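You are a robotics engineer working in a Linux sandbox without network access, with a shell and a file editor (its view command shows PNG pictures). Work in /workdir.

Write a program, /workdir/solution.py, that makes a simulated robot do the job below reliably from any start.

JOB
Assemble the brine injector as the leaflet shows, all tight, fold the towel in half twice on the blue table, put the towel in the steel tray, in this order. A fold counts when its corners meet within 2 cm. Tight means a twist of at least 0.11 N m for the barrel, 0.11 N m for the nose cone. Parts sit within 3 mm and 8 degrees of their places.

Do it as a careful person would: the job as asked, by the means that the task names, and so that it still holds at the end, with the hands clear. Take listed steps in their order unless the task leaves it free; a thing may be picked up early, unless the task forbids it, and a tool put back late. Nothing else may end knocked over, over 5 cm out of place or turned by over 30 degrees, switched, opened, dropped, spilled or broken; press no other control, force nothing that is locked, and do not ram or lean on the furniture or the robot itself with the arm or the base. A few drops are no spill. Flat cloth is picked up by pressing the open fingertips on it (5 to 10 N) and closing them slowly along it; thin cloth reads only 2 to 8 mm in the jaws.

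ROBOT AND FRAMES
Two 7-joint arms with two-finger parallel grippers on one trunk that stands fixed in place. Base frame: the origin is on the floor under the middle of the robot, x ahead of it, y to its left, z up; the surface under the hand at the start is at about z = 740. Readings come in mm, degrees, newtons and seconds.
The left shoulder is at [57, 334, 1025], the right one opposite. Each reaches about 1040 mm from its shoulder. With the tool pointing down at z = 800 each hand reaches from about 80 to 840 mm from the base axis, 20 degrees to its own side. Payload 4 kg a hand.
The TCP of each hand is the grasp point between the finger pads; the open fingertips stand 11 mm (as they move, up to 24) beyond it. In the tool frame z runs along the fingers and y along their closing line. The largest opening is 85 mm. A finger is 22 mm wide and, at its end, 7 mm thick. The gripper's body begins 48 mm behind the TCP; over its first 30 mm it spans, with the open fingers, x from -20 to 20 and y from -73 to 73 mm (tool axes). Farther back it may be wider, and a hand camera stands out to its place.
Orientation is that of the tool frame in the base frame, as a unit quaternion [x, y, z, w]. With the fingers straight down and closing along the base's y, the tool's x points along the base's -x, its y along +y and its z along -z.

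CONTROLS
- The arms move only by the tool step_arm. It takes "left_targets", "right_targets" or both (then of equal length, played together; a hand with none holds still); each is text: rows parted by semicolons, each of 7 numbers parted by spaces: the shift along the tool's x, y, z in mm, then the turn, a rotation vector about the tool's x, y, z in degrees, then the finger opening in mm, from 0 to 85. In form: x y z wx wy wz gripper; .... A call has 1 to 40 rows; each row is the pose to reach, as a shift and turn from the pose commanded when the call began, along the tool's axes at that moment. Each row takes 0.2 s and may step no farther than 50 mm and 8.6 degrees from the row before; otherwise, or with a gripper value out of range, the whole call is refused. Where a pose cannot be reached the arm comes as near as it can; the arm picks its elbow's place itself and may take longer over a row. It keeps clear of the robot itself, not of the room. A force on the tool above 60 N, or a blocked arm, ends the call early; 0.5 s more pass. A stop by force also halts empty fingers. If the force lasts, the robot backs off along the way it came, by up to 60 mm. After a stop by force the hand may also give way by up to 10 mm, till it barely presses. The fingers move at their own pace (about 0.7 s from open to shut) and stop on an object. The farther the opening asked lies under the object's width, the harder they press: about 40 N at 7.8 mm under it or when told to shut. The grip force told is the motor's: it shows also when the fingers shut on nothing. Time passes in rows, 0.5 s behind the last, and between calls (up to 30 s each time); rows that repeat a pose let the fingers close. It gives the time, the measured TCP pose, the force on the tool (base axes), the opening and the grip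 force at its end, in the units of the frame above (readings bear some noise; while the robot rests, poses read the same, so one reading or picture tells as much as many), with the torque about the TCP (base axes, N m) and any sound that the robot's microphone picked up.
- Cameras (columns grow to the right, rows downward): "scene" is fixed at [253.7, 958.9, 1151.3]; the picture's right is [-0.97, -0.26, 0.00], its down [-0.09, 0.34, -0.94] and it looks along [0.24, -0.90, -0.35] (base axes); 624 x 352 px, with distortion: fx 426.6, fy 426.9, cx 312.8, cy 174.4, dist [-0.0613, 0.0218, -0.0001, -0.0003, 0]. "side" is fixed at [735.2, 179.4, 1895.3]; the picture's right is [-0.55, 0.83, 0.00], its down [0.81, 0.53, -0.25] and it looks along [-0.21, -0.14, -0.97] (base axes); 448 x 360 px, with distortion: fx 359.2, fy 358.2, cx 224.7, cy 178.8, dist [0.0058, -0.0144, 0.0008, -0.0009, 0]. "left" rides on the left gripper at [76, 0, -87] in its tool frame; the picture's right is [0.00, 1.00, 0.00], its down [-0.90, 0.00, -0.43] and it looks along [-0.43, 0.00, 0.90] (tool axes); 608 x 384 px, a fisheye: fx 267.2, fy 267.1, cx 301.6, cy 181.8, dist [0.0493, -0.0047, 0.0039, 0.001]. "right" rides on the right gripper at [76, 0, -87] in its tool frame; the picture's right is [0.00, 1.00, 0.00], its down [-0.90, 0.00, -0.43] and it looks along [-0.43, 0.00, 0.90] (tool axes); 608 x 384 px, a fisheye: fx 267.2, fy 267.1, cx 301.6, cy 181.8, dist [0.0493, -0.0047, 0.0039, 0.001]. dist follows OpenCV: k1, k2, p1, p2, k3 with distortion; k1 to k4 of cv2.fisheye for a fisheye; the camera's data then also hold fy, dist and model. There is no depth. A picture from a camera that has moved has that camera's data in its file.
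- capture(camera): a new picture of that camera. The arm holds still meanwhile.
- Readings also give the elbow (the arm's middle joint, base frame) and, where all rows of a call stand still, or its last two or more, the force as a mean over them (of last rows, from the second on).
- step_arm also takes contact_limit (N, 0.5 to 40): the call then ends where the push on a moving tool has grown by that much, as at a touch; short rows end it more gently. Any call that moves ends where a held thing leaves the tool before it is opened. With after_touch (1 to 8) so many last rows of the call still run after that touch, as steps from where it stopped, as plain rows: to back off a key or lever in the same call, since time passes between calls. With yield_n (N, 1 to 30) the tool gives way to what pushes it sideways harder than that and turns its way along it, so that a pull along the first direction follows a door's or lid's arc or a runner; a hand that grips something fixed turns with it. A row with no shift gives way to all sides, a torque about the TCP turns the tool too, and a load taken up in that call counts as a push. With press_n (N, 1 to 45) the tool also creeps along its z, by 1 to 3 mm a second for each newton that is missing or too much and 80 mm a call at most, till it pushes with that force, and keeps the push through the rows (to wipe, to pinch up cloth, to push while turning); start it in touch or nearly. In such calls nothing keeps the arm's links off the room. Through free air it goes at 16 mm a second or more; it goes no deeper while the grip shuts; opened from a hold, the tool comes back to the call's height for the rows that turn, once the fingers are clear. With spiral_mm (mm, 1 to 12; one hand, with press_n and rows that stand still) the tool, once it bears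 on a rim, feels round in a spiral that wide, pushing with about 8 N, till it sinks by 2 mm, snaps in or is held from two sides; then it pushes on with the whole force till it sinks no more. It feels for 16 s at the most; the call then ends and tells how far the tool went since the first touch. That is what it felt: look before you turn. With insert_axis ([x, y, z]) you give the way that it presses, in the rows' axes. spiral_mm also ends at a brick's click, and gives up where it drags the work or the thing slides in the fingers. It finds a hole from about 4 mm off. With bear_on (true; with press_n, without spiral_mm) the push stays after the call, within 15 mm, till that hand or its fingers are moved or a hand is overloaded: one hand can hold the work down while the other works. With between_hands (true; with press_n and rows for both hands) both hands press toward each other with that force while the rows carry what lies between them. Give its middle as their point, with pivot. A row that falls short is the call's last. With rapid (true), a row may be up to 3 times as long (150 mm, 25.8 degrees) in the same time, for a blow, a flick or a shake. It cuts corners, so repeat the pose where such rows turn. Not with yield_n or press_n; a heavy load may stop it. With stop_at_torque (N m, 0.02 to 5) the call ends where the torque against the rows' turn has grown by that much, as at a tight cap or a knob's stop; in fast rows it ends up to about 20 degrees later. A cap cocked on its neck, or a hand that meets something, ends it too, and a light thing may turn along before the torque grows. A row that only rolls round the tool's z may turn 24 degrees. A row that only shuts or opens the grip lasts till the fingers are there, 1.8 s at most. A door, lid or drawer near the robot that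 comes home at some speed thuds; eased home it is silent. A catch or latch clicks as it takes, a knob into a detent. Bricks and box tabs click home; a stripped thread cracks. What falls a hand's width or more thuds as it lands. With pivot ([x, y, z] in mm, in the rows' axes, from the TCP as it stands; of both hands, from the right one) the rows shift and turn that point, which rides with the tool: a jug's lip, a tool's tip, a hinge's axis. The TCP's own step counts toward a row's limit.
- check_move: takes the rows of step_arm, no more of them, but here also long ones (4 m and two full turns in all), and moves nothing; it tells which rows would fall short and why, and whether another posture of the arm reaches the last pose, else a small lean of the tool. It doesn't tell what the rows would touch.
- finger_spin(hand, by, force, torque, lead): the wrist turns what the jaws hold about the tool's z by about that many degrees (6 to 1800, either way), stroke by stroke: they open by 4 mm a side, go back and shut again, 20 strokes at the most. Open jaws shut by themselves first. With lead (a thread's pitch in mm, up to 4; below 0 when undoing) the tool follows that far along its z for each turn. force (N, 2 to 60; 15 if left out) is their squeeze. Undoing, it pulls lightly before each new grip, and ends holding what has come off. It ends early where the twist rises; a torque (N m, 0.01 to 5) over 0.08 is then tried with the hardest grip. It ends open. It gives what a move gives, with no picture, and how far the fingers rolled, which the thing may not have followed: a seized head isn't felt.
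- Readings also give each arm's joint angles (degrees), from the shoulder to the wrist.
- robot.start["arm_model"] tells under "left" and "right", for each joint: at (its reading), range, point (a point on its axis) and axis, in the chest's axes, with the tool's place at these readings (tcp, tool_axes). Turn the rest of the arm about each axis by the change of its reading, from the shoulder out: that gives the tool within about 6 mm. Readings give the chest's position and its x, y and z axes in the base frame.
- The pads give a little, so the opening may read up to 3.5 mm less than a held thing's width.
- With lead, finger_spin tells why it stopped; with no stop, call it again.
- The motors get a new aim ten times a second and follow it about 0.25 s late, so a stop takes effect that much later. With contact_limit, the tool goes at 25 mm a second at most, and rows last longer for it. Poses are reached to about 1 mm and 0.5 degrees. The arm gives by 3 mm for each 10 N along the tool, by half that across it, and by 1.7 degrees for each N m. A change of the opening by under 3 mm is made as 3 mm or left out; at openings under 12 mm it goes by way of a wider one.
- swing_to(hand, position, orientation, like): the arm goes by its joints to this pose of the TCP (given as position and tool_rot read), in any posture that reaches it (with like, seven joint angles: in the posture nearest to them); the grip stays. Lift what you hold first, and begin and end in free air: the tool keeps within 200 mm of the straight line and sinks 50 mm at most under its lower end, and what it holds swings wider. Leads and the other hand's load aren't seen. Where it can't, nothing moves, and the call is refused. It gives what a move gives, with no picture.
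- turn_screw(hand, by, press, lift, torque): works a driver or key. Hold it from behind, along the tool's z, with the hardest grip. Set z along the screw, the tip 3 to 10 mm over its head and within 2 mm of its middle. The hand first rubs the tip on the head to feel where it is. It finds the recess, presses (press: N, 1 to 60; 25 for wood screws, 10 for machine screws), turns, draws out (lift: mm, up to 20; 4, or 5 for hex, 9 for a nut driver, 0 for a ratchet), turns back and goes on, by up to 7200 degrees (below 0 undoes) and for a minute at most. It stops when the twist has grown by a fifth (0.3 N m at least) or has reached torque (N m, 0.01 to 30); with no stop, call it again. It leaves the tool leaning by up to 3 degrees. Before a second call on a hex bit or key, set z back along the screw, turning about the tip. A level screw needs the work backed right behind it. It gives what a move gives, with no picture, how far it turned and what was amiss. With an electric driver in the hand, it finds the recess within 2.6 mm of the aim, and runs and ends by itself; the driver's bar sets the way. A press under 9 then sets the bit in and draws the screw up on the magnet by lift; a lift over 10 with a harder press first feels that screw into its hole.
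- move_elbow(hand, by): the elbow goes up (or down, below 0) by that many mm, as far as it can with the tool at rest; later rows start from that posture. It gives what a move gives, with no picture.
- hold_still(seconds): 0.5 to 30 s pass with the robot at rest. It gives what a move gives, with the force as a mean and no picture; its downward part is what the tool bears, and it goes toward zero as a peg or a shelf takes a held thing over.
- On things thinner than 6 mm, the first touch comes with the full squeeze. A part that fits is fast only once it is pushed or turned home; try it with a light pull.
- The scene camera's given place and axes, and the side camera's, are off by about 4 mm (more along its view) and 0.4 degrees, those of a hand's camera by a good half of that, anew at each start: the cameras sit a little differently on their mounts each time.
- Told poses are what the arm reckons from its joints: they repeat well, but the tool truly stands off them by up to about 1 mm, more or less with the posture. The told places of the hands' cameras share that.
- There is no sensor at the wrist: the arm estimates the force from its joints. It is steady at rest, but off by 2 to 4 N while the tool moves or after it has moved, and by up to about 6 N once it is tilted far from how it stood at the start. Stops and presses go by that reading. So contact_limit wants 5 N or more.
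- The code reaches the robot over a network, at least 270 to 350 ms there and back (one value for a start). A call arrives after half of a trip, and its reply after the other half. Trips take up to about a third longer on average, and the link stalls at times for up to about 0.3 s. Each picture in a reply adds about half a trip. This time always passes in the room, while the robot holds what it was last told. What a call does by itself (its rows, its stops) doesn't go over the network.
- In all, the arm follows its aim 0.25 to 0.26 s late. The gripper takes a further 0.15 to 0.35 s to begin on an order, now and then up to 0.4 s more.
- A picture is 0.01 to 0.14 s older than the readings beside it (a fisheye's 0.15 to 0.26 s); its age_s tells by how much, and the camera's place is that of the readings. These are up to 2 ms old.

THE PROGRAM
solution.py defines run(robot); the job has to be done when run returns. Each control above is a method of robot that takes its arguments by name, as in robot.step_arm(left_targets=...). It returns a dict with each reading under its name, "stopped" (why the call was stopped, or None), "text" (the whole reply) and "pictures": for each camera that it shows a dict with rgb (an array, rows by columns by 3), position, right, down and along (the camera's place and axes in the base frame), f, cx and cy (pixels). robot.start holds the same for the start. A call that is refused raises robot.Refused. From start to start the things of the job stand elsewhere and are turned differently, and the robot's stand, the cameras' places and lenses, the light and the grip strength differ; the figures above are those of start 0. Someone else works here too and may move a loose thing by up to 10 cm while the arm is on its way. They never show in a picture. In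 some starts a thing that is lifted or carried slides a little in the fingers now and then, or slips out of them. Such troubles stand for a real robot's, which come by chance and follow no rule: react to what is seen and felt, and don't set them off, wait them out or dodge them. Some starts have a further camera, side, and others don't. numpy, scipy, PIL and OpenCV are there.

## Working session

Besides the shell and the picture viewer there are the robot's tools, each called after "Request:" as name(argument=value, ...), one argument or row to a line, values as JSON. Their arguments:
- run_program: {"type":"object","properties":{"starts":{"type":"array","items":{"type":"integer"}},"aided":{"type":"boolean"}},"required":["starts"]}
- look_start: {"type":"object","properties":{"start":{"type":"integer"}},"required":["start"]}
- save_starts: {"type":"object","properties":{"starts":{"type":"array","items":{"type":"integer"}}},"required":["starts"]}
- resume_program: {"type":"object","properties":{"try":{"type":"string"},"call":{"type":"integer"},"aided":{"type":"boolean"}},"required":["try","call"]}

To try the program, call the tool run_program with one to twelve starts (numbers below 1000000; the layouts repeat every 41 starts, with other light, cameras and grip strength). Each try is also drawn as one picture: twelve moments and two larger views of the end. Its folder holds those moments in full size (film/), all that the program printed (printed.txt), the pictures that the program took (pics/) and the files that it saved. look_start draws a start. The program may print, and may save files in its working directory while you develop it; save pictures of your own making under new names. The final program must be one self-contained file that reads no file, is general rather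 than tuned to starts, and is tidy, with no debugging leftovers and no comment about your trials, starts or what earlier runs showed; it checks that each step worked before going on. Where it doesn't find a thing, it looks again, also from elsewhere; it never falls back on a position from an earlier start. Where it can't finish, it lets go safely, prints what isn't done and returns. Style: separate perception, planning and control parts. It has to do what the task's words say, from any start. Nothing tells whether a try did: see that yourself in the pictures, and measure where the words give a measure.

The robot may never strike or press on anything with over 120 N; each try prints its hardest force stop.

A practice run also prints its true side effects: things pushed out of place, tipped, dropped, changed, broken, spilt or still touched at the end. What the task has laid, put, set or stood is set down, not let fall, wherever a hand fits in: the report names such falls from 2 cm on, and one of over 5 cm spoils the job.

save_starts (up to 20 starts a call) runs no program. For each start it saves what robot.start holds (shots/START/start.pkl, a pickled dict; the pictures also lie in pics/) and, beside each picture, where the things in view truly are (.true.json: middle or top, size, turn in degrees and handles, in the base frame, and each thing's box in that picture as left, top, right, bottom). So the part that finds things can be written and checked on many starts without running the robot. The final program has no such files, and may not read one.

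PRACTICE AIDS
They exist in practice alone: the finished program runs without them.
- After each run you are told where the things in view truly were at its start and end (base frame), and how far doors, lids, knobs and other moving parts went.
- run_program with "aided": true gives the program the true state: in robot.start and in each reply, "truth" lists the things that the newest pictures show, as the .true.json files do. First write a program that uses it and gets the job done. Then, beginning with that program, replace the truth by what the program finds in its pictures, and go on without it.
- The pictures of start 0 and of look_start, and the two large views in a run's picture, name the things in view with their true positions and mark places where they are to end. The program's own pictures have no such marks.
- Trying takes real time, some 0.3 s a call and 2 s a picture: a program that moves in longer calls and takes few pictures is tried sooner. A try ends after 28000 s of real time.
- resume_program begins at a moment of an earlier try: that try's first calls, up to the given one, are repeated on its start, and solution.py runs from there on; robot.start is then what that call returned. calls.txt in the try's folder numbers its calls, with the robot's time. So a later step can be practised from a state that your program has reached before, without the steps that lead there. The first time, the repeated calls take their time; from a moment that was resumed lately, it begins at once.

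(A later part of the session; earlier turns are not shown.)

```bash
cd /workdir && cat src/l_towel.py src/h_plan3.py; cat exp/e8.py exp/e10.py exp/dbg.py exp/which.py | cut -c1-220
```

```text
# ---------------------------------------------------------------------------
# Control: the towel
# ---------------------------------------------------------------------------

class TowelWork:
    """Spreads, folds and stows the towel, all by one means: pinch it up, let it hang, and draw it out flat."""

    PRESSES, RELEASES = [7, 10, 10], [32, 32, 80]  # by the number of folds made

    def __init__(self, rig, scout):
        self.rig, self.scout, self.floor = rig, scout, Floor(rig.things)
        self.spot, self.long = rig.things["towel"].pose.p, Y
        self.folds, self.spine, self.wary, self.setbacks, self.thickness = [], X, True, 0, 0.0

    def run(self):
        for attempt in range(24):
            try:
                if self.advance(min(max(attempt - 6, 0) + 3 * self.setbacks, 8)):
                    return
            except Trouble as trouble:
                print(f"At the towel: {trouble}")
                self.setbacks += 1
                self.rig.let_go()
        raise Failure("the towel could not be folded and stowed")

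    def advance(self, variety):
        """Look at the towel and do what it needs next; tells whether nothing was left to do."""
        things = self.rig.things
        if len(self.folds) == 2:
            self.scout.find_again("tray", find_tray)
        outline = self.inspect()
        if self.folds and not outline.shows_fold(*self.folds[-1]):
            self.folds = []
        if len(self.folds) == 2 and outline.lies_in(things["tray"]):
            return True
        if len(self.folds) == 2:
            options = stowings(things["tray"], outline, self.spine)
        elif self.folds:
            options = second_folds(self.floor, outline, self.spine, self.folds[0])
        else:
            options = first_folds(self.floor, outline, self.spine) + stretchings(self.floor, outline) + shakings_out(self.floor, outline)
        for option in options:
            option.cost += variety * self.rig.chance.random()
        done = self.handle(options, outline)
        if done and done.folded:
            self.folds.append(done.folded)
        return False

    def inspect(self):
        """The towel's outline, seen from above."""
        rig = self.rig
        for distance in (380 if self.folds else 460, 460, 500, 540):
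            angles = lattice(range(0, 360, 15), (-10, 0, 10, -25))
            poses = [viewpoint(self.spot, distance, down(bearing(self.long) + 90 + yaw, pitch), 15) for yaw, pitch in angles]
            costs = np.abs(angles[:, 1] + 10) / 10 + np.abs(wrap(angles[:, 0], 90)) / 10 + np.abs(wrap(angles[:, 0], 180)) / 30
            rig.lead(rig.right, rig.choices(rig.right, poses, costs), 85, rig.aside(rig.left, self.spot))
            outline = Outline(rig.look(rig.right), rig.things, self.spot)
            rig.things["towel"] = outline.body(45) if outline.area else self.scout.hunt_towel()
            shift, self.spot = norm(rig.things["towel"].pose.p - self.spot), rig.things["towel"].pose.p
            if outline.area and (shift < 90 or outline.free.mean() > 0.95):
                return outline
        raise Trouble("the towel is not to be seen in full")

    def handle(self, options, outline):
        """Carry out the best of these options; returns it if the cloth was held to the end."""
        rig, opening = self.rig, min(SWEEPS[len(self.folds)] + 12 * self.setbacks, 85)
        option, courses = plan_handling(rig.planner, options, opening)
        if courses is None:
            raise Trouble("the hands can't get at the towel")
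        stages, arms = option.stages, [course.arm for course in courses]
        if len(courses) == 1:
            stops, idle = list(zip(courses[0].way, courses[0].joints)), rig.other(arms[0])
            nearest = max((pose.p for pose in courses[0].way), key=lambda point: idle.kinematics.outward * point[1])
            rig.lead(arms[0], stops[:1], opening, rig.aside(idle, nearest), stops[::3])
        elif not rig.travel_both({c.arm: (c.poses[0], c.joints[0]) for c in courses}, dict.fromkeys(arms, opening)):
            raise Trouble("the arms are in each other's way")
        if self.wary and (outline.likeness_near(stages[0][-1].point, rig.look(arms[-1])) or 1) < 0.45:
            self.wary = False
            return None
        self.wary = True
        held = self.pinch(courses, opening) and self.lay(courses)
        rig.follow({arm: [arm.pose @ Pose(-55 * Z)] for arm in arms}, step=12)
        self.setbacks = 0 if held else self.setbacks + 1
        if held:
            self.spine, drop = front_of(stages[-1]), stages[-2][0].point[2] - TABLE_Z
            self.spot = vec(*np.mean([nip.point for nip in stages[-1]], axis=0)[:2], TABLE_Z) - (drop / 2 - 15) * self.spine
            self.long = self.spine if drop > norm(stages[-1][0].point - stages[-1][-1].point) + 20 else np.cross(Z, self.spine)
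        return option if held else None

    def pinch(self, courses, opening):
        """Gather the cloth up between the fingers and lift it a little. Unless all its layers come up, smooth it out again."""
        rig, widths = self.rig, np.linspace(opening, 0, round(opening / 6) + 1)
        starts = {c.arm: c.poses[1].shifted((fingertip(opening) - 13) * Z) for c in courses}
        rig.follow({arm: [pose] for arm, pose in starts.items()}, step=15, rest=0)
        rig.play({arm: [(pose, width) for width in (*[opening] * 8, *widths, 0)] for arm, pose in starts.items()},
                 press_n=self.PRESSES[len(self.folds)])
        pressed = {arm: arm.pose for arm in starts}
        if self.draw(courses, slice(2, 3), 12):
            self.thickness = self.thickness if self.folds else min(arm.width for arm in starts)
            return True
        rig.follow({arm: [pose.shifted(4 * Z)] for arm, pose in pressed.items()}, step=10, rest=0)
        rig.play({arm: [(arm.aim, width) for width in (0, 0, *widths[-3::-1])] for arm in starts}, press_n=5)
        return False

    def lay(self, courses):
        """Let the cloth hang, draw it out and open the fingers; tells whether they held it to the end."""
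        rig, arms = self.rig, [course.arm for course in courses]
        held = self.draw(courses, slice(3, 5), 25) and self.draw(courses, slice(5, -1), 18)
        if not held:
            rig.follow({arm: [arm.pose.shifted((TABLE_Z + 45 - arm.pose.p[2]) * Z)] for arm in arms}, step=20, contact_limit=8)
        rig.play({arm: [(arm.aim, width) for width in range(16, self.RELEASES[len(self.folds)] + 1, 16)] for arm in arms})
        return held

    def draw(self, courses, stages, step):
        """Run through some stages; tells whether each hand still has the cloth, and more than one layer of a folded one."""
        stopped = self.rig.follow({course.arm: course.poses[stages] for course in courses}, step=step)
        return not stopped and min(course.arm.width for course in courses) > (1.25 * self.thickness if self.folds else 0.9)


# ---------------------------------------------------------------------------
# Planning: how to handle the towel
# ---------------------------------------------------------------------------

ASIDE = 22.0  # of a nip from the cloth's edge, across the closing line
SWEEPS = [42.0, 80.0, 80.0]  # the opening from which the fingers gather the cloth, by the number of folds in it
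LEANS = [0.0, 20.0, 20.0]  # of the hand as it lays the gathered cloth down


@dataclasses.dataclass
class Nip:
    """Where the fingertips hold the cloth. They close along the outward direction; the hand leans that way."""

    point: np.ndarray
    outward: np.ndarray
    lean: float = 0.0

    def tool(self, side, pitch):
        R = turn(np.cross(Z, self.outward), self.lean) @ down(bearing(self.outward) + 90 * side, pitch)
        return Pose(self.point - fingertip(0) * R[:, 2] + 11 * abs(math.sin(math.radians(pitch))) * Z, R)


def front_of(nips):
    return nips[0].outward if len(nips) == 1 else unit(np.cross(nips[1].point - nips[0].point, Z))


def abreast(middle, outward, span, lean=0.0, count=2):
    """Nips side by side, from the right to the left of the outward direction."""
    return [Nip(middle + k * span * np.cross(Z, outward), outward, lean) for k in ((-0.5, 0.5) if count == 2 else (0,))]


@dataclasses.dataclass
class Handling:
    """The stages, each a list of nips, through which the cloth is taken."""

    stages: list
    cost: float
    folded: tuple = ()  # if it makes a fold: the length of the spine, and the depth from there to the open edge


@dataclasses.dataclass
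class Course:
    """One hand's share in handling the cloth: a pose above the first nip, one for each stage, and one drawn back."""

    arm: Arm
    poses: list
    way: list  # the same in shorter steps, each with its joint angles and the room that the arm takes up
    joints: np.ndarray
    cost: float
    bulk: np.ndarray


def courses_for(planner, arm, nips, opening, counts):
    """The ways in which one arm can pinch the cloth at the first of these nips and take it through the others."""
    courses, rise = [], level_under(nips[0].point, planner.things) - TABLE_Z
    nips = [dataclasses.replace(nips[0], point=nips[0].point + (rise + 6 * (rise > 0)) * Z), *nips[1:]]
    for side, pitch in itertools.product((1, -1), (0, 14, -14, 26)):
        poses = [nip.tool(side, pitch) for nip in nips]
        poses = [poses[0].shifted(70 * Z), *poses, poses[-1] @ Pose(-55 * Z)]
        way = [poses[0], *through(poses, counts)]
        joints, strain = planner.posture(arm, way)
        if joints is None:
            continue
        balls = [placed_at(hand_balls(width), part) for width, part in ((opening, way[:counts[0] + 1]), (20, way[counts[0]:]))]
        room = min(gaps(b, planner.obstacles("table", "towel"), 25).min() for b in balls)
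        if room > 5:
            cost = strain + abs(pitch) / 14 + 4 * shortfall(room, 25) + np.abs(joints[0] - arm.joints).max() / 150
            courses.append(Course(arm, poses, way, joints, cost, arm.bulk(way, joints, 20)))
    return courses


def plan_handling(planner, options, opening):
    """The cheapest of these handlings that the arms can do, and its courses, one for each nip."""
    best, least, patience = (None, None), np.inf, 10
    for option in sorted(options, key=lambda option: option.cost):
        patience -= least < np.inf
        if option.cost >= least - 2 or not patience:
            break
        hands = list(zip(*option.stages))
        counts = [2, *paces([[nip.tool(1, 0) for nip in nips] for nips in hands], 60, 20), 1]
        for arms in itertools.permutations(planner.arms, len(hands)):
            for courses in itertools.product(*(courses_for(planner, *pair, opening, counts) for pair in zip(arms, hands))):
                total = option.cost + sum(course.cost for course in courses)
                if total < least and len(courses) == 2:
                    room = apart(courses[0].bulk, courses[1].bulk).min()
                    total += 4 * shortfall(room, 45) if room > 12 else np.inf
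                if total < least:
                    best, least = (option, courses), total
    return best


class Floor:
    """How unwelcome the towel is at each spot of the table's front part."""

    STEP = 6.0

    def __init__(self, things):
        self.table, self.stand = things["table top"].pose, things["stand"].pose.p
        self.spots = np.stack(np.meshgrid(*(np.arange(*ends, self.STEP) for ends in ((-540, 300), (-600, 500))), [0], indexing="ij"), -1)[:, :, 0]
        self.brink, self.crowd = 2 * shortfall(np.maximum(self.spots[..., 0] + 365, 0), 45), 0.0
        for name, weight, margin in (("stand", 6, 45), ("leaflet", 1.5, 30), ("tray", 1, 20), ("board", 1, 20)):
            corners = self.table.inverse() @ (things[name].pose @ things[name].shape.vertices) - self.spots[0, 0]
            free = cv2.fillConvexPoly(np.ones(self.brink.shape, np.uint8), cv2.convexHull(np.int32(corners[:, 1::-1] / self.STEP)), 0)
            self.crowd += weight * shortfall(self.STEP * np.float64(cv2.distanceTransform(free, cv2.DIST_L2, 5)), margin)
        self.home = np.zeros(3)
        self.place = functools.cache(self.place)
        self.home = self.place(0, 300, 360, 0, 0)[0]

    def place(self, yaw, length, width, slip, pull=1.0):
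        """The middle of the best place for a rectangle that is drawn this way, the last of it along the table, and its cost."""
        offsets = lattice(*[np.arange(-60, 61) * self.STEP] * 2, [0]) @ self.table.R.T
        along, across = offsets @ heading(yaw), np.abs(offsets @ heading(yaw + 90)) < width / 2
        lying, swept = across & (np.abs(along) < length / 2), across & (np.abs(along + slip / 2) < (length + slip) / 2)
        cost = sum(cv2.filter2D(layer, -1, np.float64(weights.reshape(121, 121)), borderType=cv2.BORDER_REPLICATE)
                   for layer, weights in ((self.crowd, swept), (self.brink, 0.9 * lying + 0.1 * swept))) * self.STEP ** 2 / 2500
        spots = self.table @ self.spots
        cost += pull * (np.linalg.norm(spots - self.home, axis=-1) / 100) ** 2
        cost += (np.maximum(spots[..., 0] + offsets[swept, 0].max() - 680, 0) / 50) ** 2
        cost += (np.maximum(220 - spots[..., 0] - offsets[swept, 0].min(), 0) / 30) ** 2
        cost[(self.spots[..., 0] > -80) | (np.abs(self.spots[..., 1]) > 200)] = np.inf
        best = np.unravel_index(cost.argmin(), cost.shape)
        return spots[best], float(cost[best])


def hang_and_draw(nips, span, drop, way, end, slip, leans, clearance):
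    """The stages of lifting the cloth by these nips till it hangs free (by drop), then drawing it out this way to the end."""
    outward = front_of(nips)
    middle, top = np.mean([nip.point for nip in nips], axis=0), end - (drop + slip) * way + drop * Z
    early = min(max(drop - 190, 0) / 220, 0.5)
    hanging = middle + early * (top - middle) * [1, 1, 0] + ((1 - early / 4) * drop + clearance) * Z
    stages = [(hanging, turn(Z, early * wrap(bearing(way) - bearing(outward))) @ outward, 0), (top + clearance * Z, way, leans[0]),
              (top + 12 * Z, way, leans[0]), (end + 10 * Z, way, leans[1])]
    return [nips, [Nip(nip.point + 40 * Z, nip.outward) for nip in nips],
            *(abreast(point, direction, span, lean, len(nips)) for point, direction, lean in stages)]


def layings(floor, nips, span, drop, width, cost, folds=0, folded=()):
    """Options for laying the cloth out anew on the table, with the outward side of the nips ahead."""
    options, length = [], 20 * round((drop + SWEEPS[folds]) / 20)
    for way, share in itertools.product(map(heading, range(0, 360, 30)), (0.3, 0.15)):
        middle, crowding = floor.place(bearing(way), length, width, share * length)
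        end = middle + way * (drop / 2 - SWEEPS[folds] / 5)
        for lean in (0, 30, 55)[:1 + (drop > 200) + (drop > 300)]:
            stages = hang_and_draw(nips, span, drop, way, end, share * length, (lean, LEANS[folds]), 20 if drop > 380 else 35)
            track = np.array([[nip.point for nip in stage] for stage in stages])
< truncated lines 267-346 >
...e.R[:, 0], width - 2 * ASIDE), width, length / 2, 0, 1)
            + layings(floor, nips, length - 2 * ASIDE, drop, length + 20, 25, 1))


def stowings(tray, outline, spine):
    """Options for drawing the folded towel into the tray by the spine of its last fold."""
    nips, drop = nips_by_spine(outline, spine, 2)
    ways = [(sign * tray.pose.R[:, i], 3.0 * i) for i in (0, 1) for sign in (1, -1)]
    return [Handling(hang_and_draw(nips, 0, drop, way, tray.pose.p + (drop / 2 - 15) * way + 8 * Z, 30, (0, LEANS[2]), 60),
                     cost + angle_between(nips[0].outward, way) / 60) for way, cost in ways]
def tb(n):
    t = TRUTH[n]; return 'truth %s t%d y%d z%s' % (t['centre'], t['tilt'], t['yaw'], t['foot_top_z'])
def tw():
    t = TRUTH['towel']; c = np.array(t['own_corners'])
    return 'own %s open %s top %s' % ((c - [0, 0, 740]).astype(int).tolist(), t['lies_open'], t['top_z'] - 740), 'gaps', sorted(int(norm(a - b)) for a, b in itertools.combinations(c, 2)), {k: v for k, v in t.items() if k
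def safe(f, *a):
    try: return f(*a)
    except Exception as e: return '-'
def wrap_method(owner, name, before=None, after=None):
    old = owner[name] if isinstance(owner, dict) else getattr(owner, name)
    def new(*a, **k):
        try: before and before(*a, **k)
        except Exception: log('SPYERR', traceback.format_exc())
        t0 = time.process_time()
        r = old(*a, **k); CPU[0] = time.process_time() - t0
        try: after and after(r, *a, **k)
        except Exception: log('SPYERR', traceback.format_exc())
        return r
    if isinstance(owner, dict): owner[name] = new
    else: setattr(owner, name, new)
CPU = [0]
def tag(t): TAG[0] = t
def spy_all(rig):
    G = globals(); now = lambda: 't=%.0f' % rig.reply['t']
    real_print = print
    G['print'] = lambda *a, **k: real_print(*a, **k) if k else (real_print(*a), log('PRINT', *a))
    wrap_method(Scout, 'survey', lambda s: tag('survey'), lambda r, s: [log('SURVEY', now(), n, b.middle, b.axis, safe(tb, n)) for n, b in s.things.items() if n in PART or n == 'stand'])
    wrap_method(G, 'search', None, lambda r, p, *a: log('SEARCH', p.name, r[0] and r[0].middle, '%.2f' % r[1], 'cpu %.1f' % CPU[0], safe(tb, p.name)))
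    wrap_method(G, 'find_furniture', None, lambda r, v: log('FURN', [(n, b.pose.p[:2].round().tolist(), round(float(s), 2)) for n, (b, s) in r.items()]))
    wrap_method(G, 'find_tray', None, lambda r, v: log('TRAY', r[0].pose.p, '%.0f %.2f' % (bearing(r[0].pose.R[:, 0]), r[1]), TRUTH.get('tray', {}).get('top')))
    wrap_method(Scout, 'hunt', lambda s, p, spot: (tag(p.name + ' hunt'), log('HUNT', p.name, spot, safe(tb, p.name))))
    wrap_method(Assembly, 'persist', lambda s, p, aim: (tag(p.name + ' look'), log('=====', p.name, aim, now())))
    wrap_method(G, 'plan_step', None, lambda r, *a: log('STEP', 'cpu %.1f' % CPU[0], r and ' '.join(map(str, (r.arm.name, r.part.name, r.kind, r.pick.hold.slant, 'hold', r.pick.hold.tool.p, 'costs', np.array([r.pick.hold
    scores = []
    wrap_method(G, 'recognise', None, lambda r, *a: scores.append(r[1]))
    wrap_method(G, 'match', None, lambda r, e, b, reaches: len(reaches) == 1 and log('SEEN', e[0].part.name, b.middle, b.axis, 'scores %.2f %.2f' % (scores[-1], r), safe(tb, e[0].part.name)))
    wrap_method(Assembly, 'take', lambda s, step: tag(step.part.name + ' take'), lambda r, s, step: log('TAKEN', 'width %.1f' % step.arm.width))
    wrap_method(Assembly, 'line_up', lambda s, p, place: tag(p.name + ' align'), lambda r, s, p, place: log('MOUTH', r and r.p))
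    wrap_method(StandViews, 'held', None, lambda r, s, pose, tool: log('HELD', s.part.name, r[0].middle, r[0].axis, 'sup %.2f' % r[1], 'change', (tool.inverse() @ r[0].middle) - (tool.inverse() @ (pose @ s.part.shape.mid
    wrap_method(Assembly, 'bring', None, lambda r, s, *a: log('   bottom', (s.hand.pose @ s.hand.load.pose).p - TABLE_Z * Z, 'TOUCH' * bool(r)))
    wrap_method(Assembly, 'insert', lambda s, p, m: tag(p.name + ' insert'), lambda r, s, p, m: log('INSERT', r, (s.hand.pose @ s.hand.load.pose).p - TABLE_Z * Z))
    wrap_method(Assembly, 'press', None, lambda r, s, c: log('PRESSED', 'clicks', rig.clicks - c, s.hand.load and s.held_pose().p - TABLE_Z * Z))
    wrap_method(Assembly, 'press_down', lambda s, p, *a: (tag(p.name + ' pressdown'), log('PRESS DOWN')))
    wrap_method(Assembly, 'feel_for_way', lambda s, p, m: log('CAUGHT'), lambda r, s, p, m: log('FELT', r and r.p - m.p))
    wrap_method(Scout, 'mind_board', None, lambda r, *a: r or log('BOARD MOVED'))
    wrap_method(Assembly, 'spin', None, lambda r, s, *a: log('SPIN', r, {k: v for k, v in rig.reply.items() if not k.startswith(('left', 'right', 'chest', 'truth', 'text', 'pic'))}))
    wrap_method(Assembly, 'check', lambda s, p, seat: tag(p.name + ' done'))
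    wrap_method(StandViews, 'seated', None, lambda r, s, pose: log('SEATED', s.part.name, r[0].pose.p - TABLE_Z * Z, 'rise %.1f' % (r[0].pose.p[2] - pose.p[2]), 'sup %.2f' % r[1], safe(tb, s.part.name)))
    def looked(o, s):
        log('LOOK', now(), 'folds', len(s.folds), 'area %.2f' % (o.area / 101500), 'rect %.0f %.0f %.2f' % o.rectangle()[1:], 'weaves', [(len(w.cells), w.last.astype(int).tolist(), w.hems.round(1).tolist()) for w in o.we
    wrap_method(TowelWork, 'inspect', lambda s: tag('inspect%d' % len(s.folds)), looked)
    def planned(r, *a):
        option, courses = r; tag('pre')
        if courses and len(option.stages) > 4: log('PLAN', '%.1fs' % CPU[0], 'optcost %.1f' % option.cost, 'fold', np.array(option.folded), 'span %.0f' % norm(option.stages[2][0].point - option.stages[2][-1].point), 'dro
    wrap_method(G, 'plan_handling', None, planned)
    def drawn(r, s, courses, stages, step):
        log('DRAW', stages.start, r, [c.arm.width for c in courses])
        if HANG and len(courses[0].poses) > 6 and (stages.start == 3 and courses[0].poses[5].p[2] < 950 or stages.start == 5 and s.folds):
            tag('hang%d' % len(s.folds)); rig.robot.capture(camera='scene'); log('HANG', *safe(tw))
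            if s.folds: rig.look(courses[0].arm)
    wrap_method(TowelWork, 'draw', None, drawn)
    wrap_method(Outline, 'likeness_near', None, lambda r, *a: log('LIKE', r))
HANG = False
def begin(robot):
    robot = Spy(robot); rig = robot.rig = Rig(robot); spy_all(rig)
    return rig, Scout(rig)
def guarded(rig, *jobs):
    for job in jobs:
        try: job()
        except Exception: log('FAIL', traceback.format_exc()); print('FAIL', traceback.format_exc().splitlines()[-1]); rig.let_go()
    log('END t=%.0f cpu %.0f' % (rig.reply['t'], time.process_time()))
def towel_only(rig, scout):
    far = scout.overview()
    rig.things['injector'] = Body(Shape(Lathe((22, 70), (22, 240)), Box((-8, -40, 70), (8, 40, 85)), Lathe((8, 12), (8, 52), at=(-52, 0))), rig.things['stand'].pose)
    rig.things.update({n: true_body(n) for n in PART if n in TRUTH})
    rig.things['towel'] = find_towel(far[2:], rig.things) or scout.hunt_towel()
    TowelWork(rig, scout).run()
def assembly_only(rig, scout):
    scout.survey(); Assembly(rig, scout).run()
def run(robot):
    rig, scout = begin(robot)
    guarded(rig, lambda: assembly_only(rig, scout), lambda: TowelWork(rig, scout).run())
class TimeUp(BaseException): pass
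def cap_time(rig, limit):
    old = Rig.call
    def call(self, *a, **k):
        if self.reply['t'] > limit: raise TimeUp()
        return old(self, *a, **k)
    Rig.call = call
def pinch_test(work, edge, outward, name, mode, opening, press, lean=0, sweep=1.0, gap=8):
    global SWEEP, SWING
    rig = work.rig; SWEEP = sweep; SWING = 0
    nip = Nip(edge - ((1 + sweep) * opening / 2 - gap) * outward, outward, lean, True) if mode == 'x' else Nip(edge - gap * outward, np.cross(Z, outward))
    option, courses = plan_handling(Planner([rig.right], rig.things), [Handling([[nip], [nip.moved(60 * Z)], [nip.moved(10 * Z)]], 0)], opening)
    log('TEST', name, mode, opening, press, lean, sweep, gap, edge, courses and round(angle_between(courses[0].poses[1].R[:, 2], -Z)))
    if not courses: return
    c = courses[0]; stops = list(zip(c.way, c.joints))
    rig.lead(c.arm, stops[:1], opening, rig.aside(rig.left, edge), stops, stay=True)
    work.pinch(courses, opening, press); w = c.arm.width
    work.draw(courses, slice(2, 3), 12); tag('test-' + name); rig.look(c.arm); rig.robot.capture(camera='scene')
    log('RESULT', name, mode, opening, press, lean, sweep, gap, 'width %.1f %.1f' % (w, c.arm.width), *safe(tw))
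    work.draw(courses, slice(3, 4), 12); rig.play({c.arm: [(c.arm.aim, width) for width in (16, 32)]}); rig.line(c.arm, c.arm.pose @ Pose(-55 * Z), step=20)
TESTS = [('x', 40, 7, 8, 1), ('a', 40, 20, 0, 1, 22), ('x', 50, 7, 4, 1), ('a', 75, 10, 0, 1, 22), ('x', 40, 7, 16, 1), ('x', 70, 7, 4, 0), ('a', 22, 12, 0, 1, 22), ('x', 50, 12, 0, 1),
         ('x', 30, 7, 12, 2), ('a', 40, 32, 0, 1, 22), ('x', 40, 7, 28, 1), ('a', 40, 10, 0, 1, 3), ('x', 28, 7, 10, 1), ('a', 40, 4, 0, 1, 22)]
def tests_after_fold(first):
    def second(floor, outline, spine):
        work = WORK[0]; edge, out, depth = edge_of(outline, spine); L = outline.rectangle()[1]; side = np.cross(Z, out); mid = edge - depth / 2 * out
        spots = [('corner1', edge - depth * out + (L / 2 - 30) * side, -out), ('corner2', edge - depth * out - (L / 2 - 30) * side, -out), ('middle', edge - depth * out, -out),
                 ('end1', mid + L / 2 * side + 25 * out, side), ('end2', mid - L / 2 * side + 25 * out, -side), ('spine', edge, out)]
        for i, (name, point, outward) in enumerate(spots):
            try: pinch_test(work, point, outward, name, *(TESTS[(first + i) % len(TESTS)] if name != 'spine' else [('x', 40, 7, 8, 1), ('a', 40, 10, 0, 1, 12)][first % 2]))
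            except Trouble as e: log('TEST TROUBLE', e); work.rig.let_go()
        work.inspect(); raise TimeUp()
    globals()['second_folds'] = second
WORK = []
def run(robot):
    global HANG, LAST_LEAN, LAST_HEIGHT, UNFLIPPED, SCOOP_LEAN, SCOOP
    rig, scout = begin(robot); s = which_start(); log('START', s, time.time())
    if s == 40: return print(time.time())
    wrap_method(TowelWork, 'run', lambda w: WORK.append(w))
    tests, direct = {2: 0, 5: 5, 7: 10, 12: 1}, {16: (8, 40), 19: (14, 40), 4: (4, 40), 8: (8, 50)}
    try:
        if s in tests or s in direct:
            HANG = True; cap_time(rig, 430)
            if s in (5, 19): LAST_LEAN = -15
            if s in (7, 4): LAST_HEIGHT = 22
            if s in (12, 8): UNFLIPPED = -8
            if s in tests: tests_after_fold(tests[s])
            else:
                SCOOP_LEAN, opening = direct[s]; SCOOP = opening - 8; TowelWork.PINCHES.update({1: (opening, 7), 2: (opening, 7)})
            guarded(rig, lambda: towel_only(rig, scout))
        else:
            cap_time(rig, 1000)
            if s == 1:
                old = Assembly.press
                Assembly.press = lambda self, clicks: None if self.hand.load else old(self, clicks)
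            guarded(rig, lambda: assembly_only(rig, scout))
    except TimeUp:
        log('TIMEUP'); print('time up')


# ---- practice only ----
import pickle, time, traceback
np.set_printoptions(precision=1, suppress=True, linewidth=170)
LOG = open('log.txt', 'w')
TRUTH = {}
COUNT = [0]
TAG = ['']
PART = {p.name: p for p in PARTS}
def log(*a): print(*a, file=LOG, flush=True)
def take_truth(r):
    for t in r.get('truth') or []:
        TRUTH[{'steel tray': 'tray'}.get(t['name'], t['name'])] = t
class Spy:
    def __init__(self, robot):
        self.robot, self.start, self.Refused = robot, robot.start, robot.Refused
        self.last = robot.start; self.n = 0; self.rig = None
        take_truth(robot.start)
        pickle.dump(robot.start, open('start.pkl', 'wb'))
    def __getattr__(self, name):
        def call(**kw):
            t0 = self.last.get('t', 0)
            try:
                r = getattr(self.robot, name)(**kw)
            except self.robot.Refused as e:
                log('REFUSED', name, {k: v for k, v in kw.items() if 'targets' not in k}, e); raise
            self.n += 1
            take_truth(r)
            if name == 'capture' and kw['camera'] == 'scene': pass
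            elif name == 'capture':
                COUNT[0] += 1
                state = {k: v for k, v in self.last.items() if k not in ('pictures', 'text', 'truth', 'arm_model')}
                extra = {}
                if self.rig:
                    extra = dict(things={k: (b.pose.p, b.pose.R) for k, b in self.rig.things.items()},
                                 mounts={a.name: (a.mount.p, a.mount.R) for a in self.rig.arms},
                                 loads={a.name: a.load and (a.load.pose.p, a.load.pose.R) for a in self.rig.arms},
                                 table=dict(self.rig.table_colours))
                f = 'v%03d_%s_%s.pkl' % (COUNT[0], kw['camera'], TAG[0].replace(' ', '-'))
                pickle.dump({'pic': r['pictures'][kw['camera']], 'state': state, 'truth': r.get('truth'), **extra}, open(f, 'wb'))
                log('  #%d %s' % (self.n, f))
            elif name == 'check_move':
                if 'every row is in reach' not in r['text']: log('  #%d check' % self.n, r['text'][:300])
            elif 'left_position' in r:
                dq = max(np.abs(np.array(r[h + '_joint angles']) - self.last[h + '_joint angles']).max() for h in ('left', 'right'))
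                self.last = r
                hands = [h for h in ('left', 'right') if kw.get('hand') == h or h + '_targets' in kw] or ['left']
                text = [l for l in r['text'].split('\n') if l and not l.startswith(('t:', 'left_', 'right_', 'chest', 'truth')) and 'joints allow a turn' not in l]
                opts = {k: v for k, v in kw.items() if 'targets' not in k and k not in ('hand', 'position', 'orientation', 'like')}
                log('  #%d %s t=%.1f' % (self.n, name, r['t']), *['%s %s F%s w%.1f' % (h[0], np.array(r[h + '_position']), np.array(r[h + '_ft_force']), r[h + '_gripper_width']) for h in hands],
                    opts or '', 'rows %d' % (1 + [v for k, v in kw.items() if 'targets' in k][0].count(';')) if name == 'step_arm' else '', 'q%d' % dq, ' '.join(text)[:400], ('dq %.0f' % np.abs(np.array(r[kw['hand'] + '_
            return r
        return call
def true_body(name):
    t = TRUTH[name]; shape = PART[name].shape
    yaw = t['yaw'] + (90 if name in ('plunger', 'winged cap') else 0)
    R = turn(Z, yaw) @ turn(Y, t['tilt'])
    p = resting(PART[name], t['centre'], R, max(740, t['foot_top_z'][0])); q = Pose(np.array(t['centre']) - R @ shape.middle, R)
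    return PART[name].at(p if abs(p.p[2] - q.p[2]) < 1.1 else q)
TOWELS = {0: [558, -160], 1: [441, -77], 2: [525, -96], 3: [508, -124], 4: [514, -7], 5: [469, -171], 6: [629, -112], 7: [587, 17], 8: [558, -32], 9: [654, -173], 10: [586, -155], 11: [508, -136], 12: [354, -110], 13: [4
def which_start(): return min(TOWELS, key=lambda k: norm(np.array(TOWELS[k]) - TRUTH["towel"]["centre"][:2])) if "towel" in TRUTH else -1
```

```bash
cd /workdir && sed -n 1,60p src/h_plan2.py; echo ------; sed -n 128,236p src/h_plan3.py
```

```text
# ---------------------------------------------------------------------------
# Planning: how to hold a part
# ---------------------------------------------------------------------------

@dataclasses.dataclass(eq=False)
class Hold:
    tool: Pose  # in the part's frame
    width: float
    slant: tuple  # (azimuth, tilt) of the fingers against the part's axis
    backoff: float  # how far the open hand draws back till it is clear of the part
    cost: float


@dataclasses.dataclass
class Access:
    """The hand at a part, where it takes it up or lets it go."""

    hold: Hold
    part: Pose
    opening: float
    lift: float
    cost: float
    joints: np.ndarray = None  # rows: at the part, drawn back, lifted
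    lean: tuple = (0, 0, 0)  # of the hand once it is drawn back

    @property
    def tool(self):
        return self.part @ self.hold.tool

    @property
    def back(self):
        return (self.tool @ Pose(-self.hold.backoff * Z)).turned(from_rotvec(self.lean))

    @property
    def over(self):
        return self.tool.shifted(self.lift * Z)

    @property
    def stops(self):
        return list(zip((self.tool, self.back, self.over), self.joints))


def shortfall(value, enough):
    """From 1 at nothing to 0 at enough."""
    return np.maximum(1 - value / enough, 0) ** 2


@functools.cache
def holds_of(part):
    """The ways in which the pads get a fair hold of a part."""
    holds = {}
    tilts = (0, 12, 24, 35, 45, 55, 70, 90, 110, 135)[:8 if part in (COLLAR, SPRING) else 10]
    for grip in part.grips:
        tip, line = fingertip(grip.width), lattice([0], [grip.wing], spaced(grip.low, grip.high, 0.5))
        azimuths = (90, 270) if grip.wing else range(0, 360, 30) if part.wings else (0,)
        spots = lattice(np.linspace(grip.high, grip.low, 5), (0, -7, 7), (2, 3.5, 5, 8, 12, 18))
        for slant in itertools.product(azimuths, {sign * tilt for tilt in tilts for sign in (1, -1)}):
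            R = down(*slant)
------
    """The stages of lifting the cloth by these nips till it hangs free (by drop), then drawing it out this way to the end."""
    outward = front_of(nips)
    middle, top = np.mean([nip.point for nip in nips], axis=0), end - (drop + slip) * way + drop * Z
    early = min(max(drop - 190, 0) / 220, 0.5)
    hanging = middle + early * (top - middle) * [1, 1, 0] + ((1 - early / 4) * drop + clearance) * Z
    stages = [(hanging, turn(Z, early * wrap(bearing(way) - bearing(outward))) @ outward, 0), (top + clearance * Z, way, leans[0]),
              (top + 12 * Z, way, leans[0]), (end + 10 * Z, way, leans[1])]
    return [nips, [Nip(nip.point + 40 * Z, nip.outward) for nip in nips],
            *(abreast(point, direction, span, lean, len(nips)) for point, direction, lean in stages)]


def layings(floor, nips, span, drop, width, cost, folds=0, folded=()):
    """Options for laying the cloth out anew on the table, with the outward side of the nips ahead."""
    options, length = [], 20 * round((drop + SWEEPS[folds]) / 20)
    for way, share in itertools.product(map(heading, range(0, 360, 30)), (0.3, 0.15)):
        middle, crowding = floor.place(bearing(way), length, width, share * length)
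        end = middle + way * (drop / 2 - SWEEPS[folds] / 5)
        for lean in (0, 30, 55)[:1 + (drop > 200) + (drop > 300)]:
            stages = hang_and_draw(nips, span, drop, way, end, share * length, (lean, LEANS[folds]), 20 if drop > 380 else 35)
            track = np.array([[nip.point for nip in stage] for stage in stages])
            track = np.linspace(track[:-1], track[1:], 5)
            swing = angle_between(front_of(nips), way)
            nearness = shortfall(np.linalg.norm((track - floor.stand)[..., :2], axis=-1).min() - 60, 80)
            askew = abs(way[0] * way[1]) * (8 if len(nips) > 1 and drop > 200 else 2)
            options.append(Handling(stages, cost + crowding + askew + (swing + lean) / 60 + 10 * nearness + 0.45 / share - 1.5, folded))
    return options


def turned_round(nips):
    return [Nip(nip.point, -nip.outward) for nip in nips[::-1]]


def nips_on(weave, axis, across, ends):
    """Nips at the two ends of a line along an axis of the weave; their outward side is that of the higher places."""
    frames = [weave.frame(np.roll((along, across), axis)) for along in ends]
    nips = [Nip(vec(*frame[0, :2], TABLE_Z), unit(frame[2 - axis])) for frame in frames]
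    return nips if np.cross(nips[1].point - nips[0].point, Z) @ nips[0].outward > 0 else nips[::-1]


def stretchings(floor, outline):
    """Options for lifting the towel by a long line of its weave, a hem at best. It is turned over as it is laid."""
    lines = []
    for weave, axis, end in itertools.product(outline.weaves, (0, 1), (0, 1)):
        size = TOWEL if len(weave.cells) > 20 else np.roll(vec(*TOWEL[::-1]), axis)
        for across, first, last in weave.strips(axis):
            inside, missing = abs(across - end * weave.last[1 - axis]) - 0.5, STRIPES[axis] - 1 - (last - first)
            hem = min(weave.hems[1 - axis, end] * STRIPES[axis] / (last - first), 1) if inside < 1 else 0
            nips = nips_on(weave, axis, across + (end - 0.5) / 2, (first + 0.08, last - 0.08))
            drop = math.hypot(size[1 - axis] - (inside + 0.75) * CELL.min() - SWEEPS[0] / 2, ASIDE + missing * CELL[axis])
            if last - first > 2 and inside < weave.last[1 - axis] / 2:
                lines.append((16 + 3.2 * missing + 8 * (1 - hem) + 1.5 * inside, nips if end else turned_round(nips),
                              0.99 * (last - first - 0.16) * size[axis] / STRIPES[axis], min(drop, 400), TOWEL[axis] + 20))
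    return [option for cost, nips, *rest in sorted(lines, key=lambda line: line[0])[:5]
            for option in layings(floor, turned_round(nips), *rest, cost) + layings(floor, nips, *rest, cost + 8)]


def shakings_out(floor, outline):
    """Options for lifting the towel by one of its corners, which opens a heap."""
    return [option for likeness, point, inward in outline.corners()[:4]
            for option in layings(floor, [Nip(vec(*point[:2], TABLE_Z) + 36 * inward, inward)], 0, 405, 250, 43 - 25 * likeness)]


def halvings(floor, nips, spine, depth, cost, folds):
    """Options for folding the cloth along the line through two nips, by lifting it there and laying it down doubled."""
    span, drop = 0.995 * (spine - 2 * ASIDE), depth - SWEEPS[folds] / 2
    return [option for pair in (nips, turned_round(nips))
            for option in layings(floor, pair, span, drop, spine + 20, cost, folds, (spine, depth))]


def first_folds(floor, outline, drawn):
    """The middle line is found by counting stripes from a hem. The edge by which the towel was drawn may be turned in."""
    options = []
    for weave, axis in itertools.product(outline.weaves[:1], (0, 1)):
        hidden, step = (STRIPES - 1 - weave.last)[1 - axis], unit(weave.frame(weave.last / 2)[2 - axis])
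        hems = weave.hems[1 - axis] + vec(0.25, -0.25) * (step @ drawn)
        across = (STRIPES[1 - axis] - 1) / 2 - hidden * hems.argmax()
        ends = ASIDE / CELL[axis] - 0.5, STRIPES[axis] - 0.5 - ASIDE / CELL[axis]
        seen = all(np.abs(weave.cells - np.roll((along, across), axis)).max(1).min() < 0.6 for along in ends)
        sure = hidden == 0 or 0 < hidden < 3 and np.ptp(hems) > 0.35 and hems.max() > 0.7
        if seen and sure and weave.last[axis] == STRIPES[axis] - 1 and np.ptp(outline.points @ step) > TOWEL[1 - axis] - 50:
            rows = STRIPES[1 - axis] - 1 - (hidden > 0) - (hidden > 0)
            cost = 1.2 * max(rows * weave.last[axis] - len(weave.cells), 0) + 8 * (2 - weave.hems[axis].sum()) - 5 * axis
            options += halvings(floor, nips_on(weave, axis, across, ends), TOWEL[axis], TOWEL[1 - axis] / 2, cost, 0)
    return options


def nips_by_spine(outline, spine, folds, span=0.0):
    """Nips behind that edge of the folded towel which faces this way, and how far the cloth would hang from them."""
    pose, *sizes, _ = outline.rectangle()
    outward, size = max(((sign * pose.R[:, i], size) for i, size in enumerate(sizes) for sign in (1, -1)),
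                        key=lambda side: side[0] @ spine)
    inset = SWEEPS[folds] / 2 + 10
    return abreast(pose.p + (size / 2 - inset) * outward, outward, span, 0, 1 + (span > 0)), size - inset - SWEEPS[folds] / 2


def second_folds(floor, outline, spine, sizes):
    """Options for the second fold; the last resort is to lay the towel elsewhere by the spine of its first."""
    pose, (length, width) = outline.rectangle()[0], sizes
    nips, drop = nips_by_spine(outline, spine, 1, length - 2 * ASIDE)
    return (halvings(floor, abreast(pose.p, pose.R[:, 0], width - 2 * ASIDE), width, length / 2, 0, 1)
            + layings(floor, nips, length - 2 * ASIDE, drop, length + 20, 25, 1))


def stowings(tray, outline, spine):
    """Options for drawing the folded towel into the tray by the spine of its last fold."""
    nips, drop = nips_by_spine(outline, spine, 2)
    ways = [(sign * tray.pose.R[:, i], 3.0 * i) for i in (0, 1) for sign in (1, -1)]
    return [Handling(hang_and_draw(nips, 0, drop, way, tray.pose.p + (drop / 2 - 15) * way + 8 * Z, 30, (0, LEANS[2]), 60),
                     cost + angle_between(nips[0].outward, way) / 60) for way, cost in ways]
```

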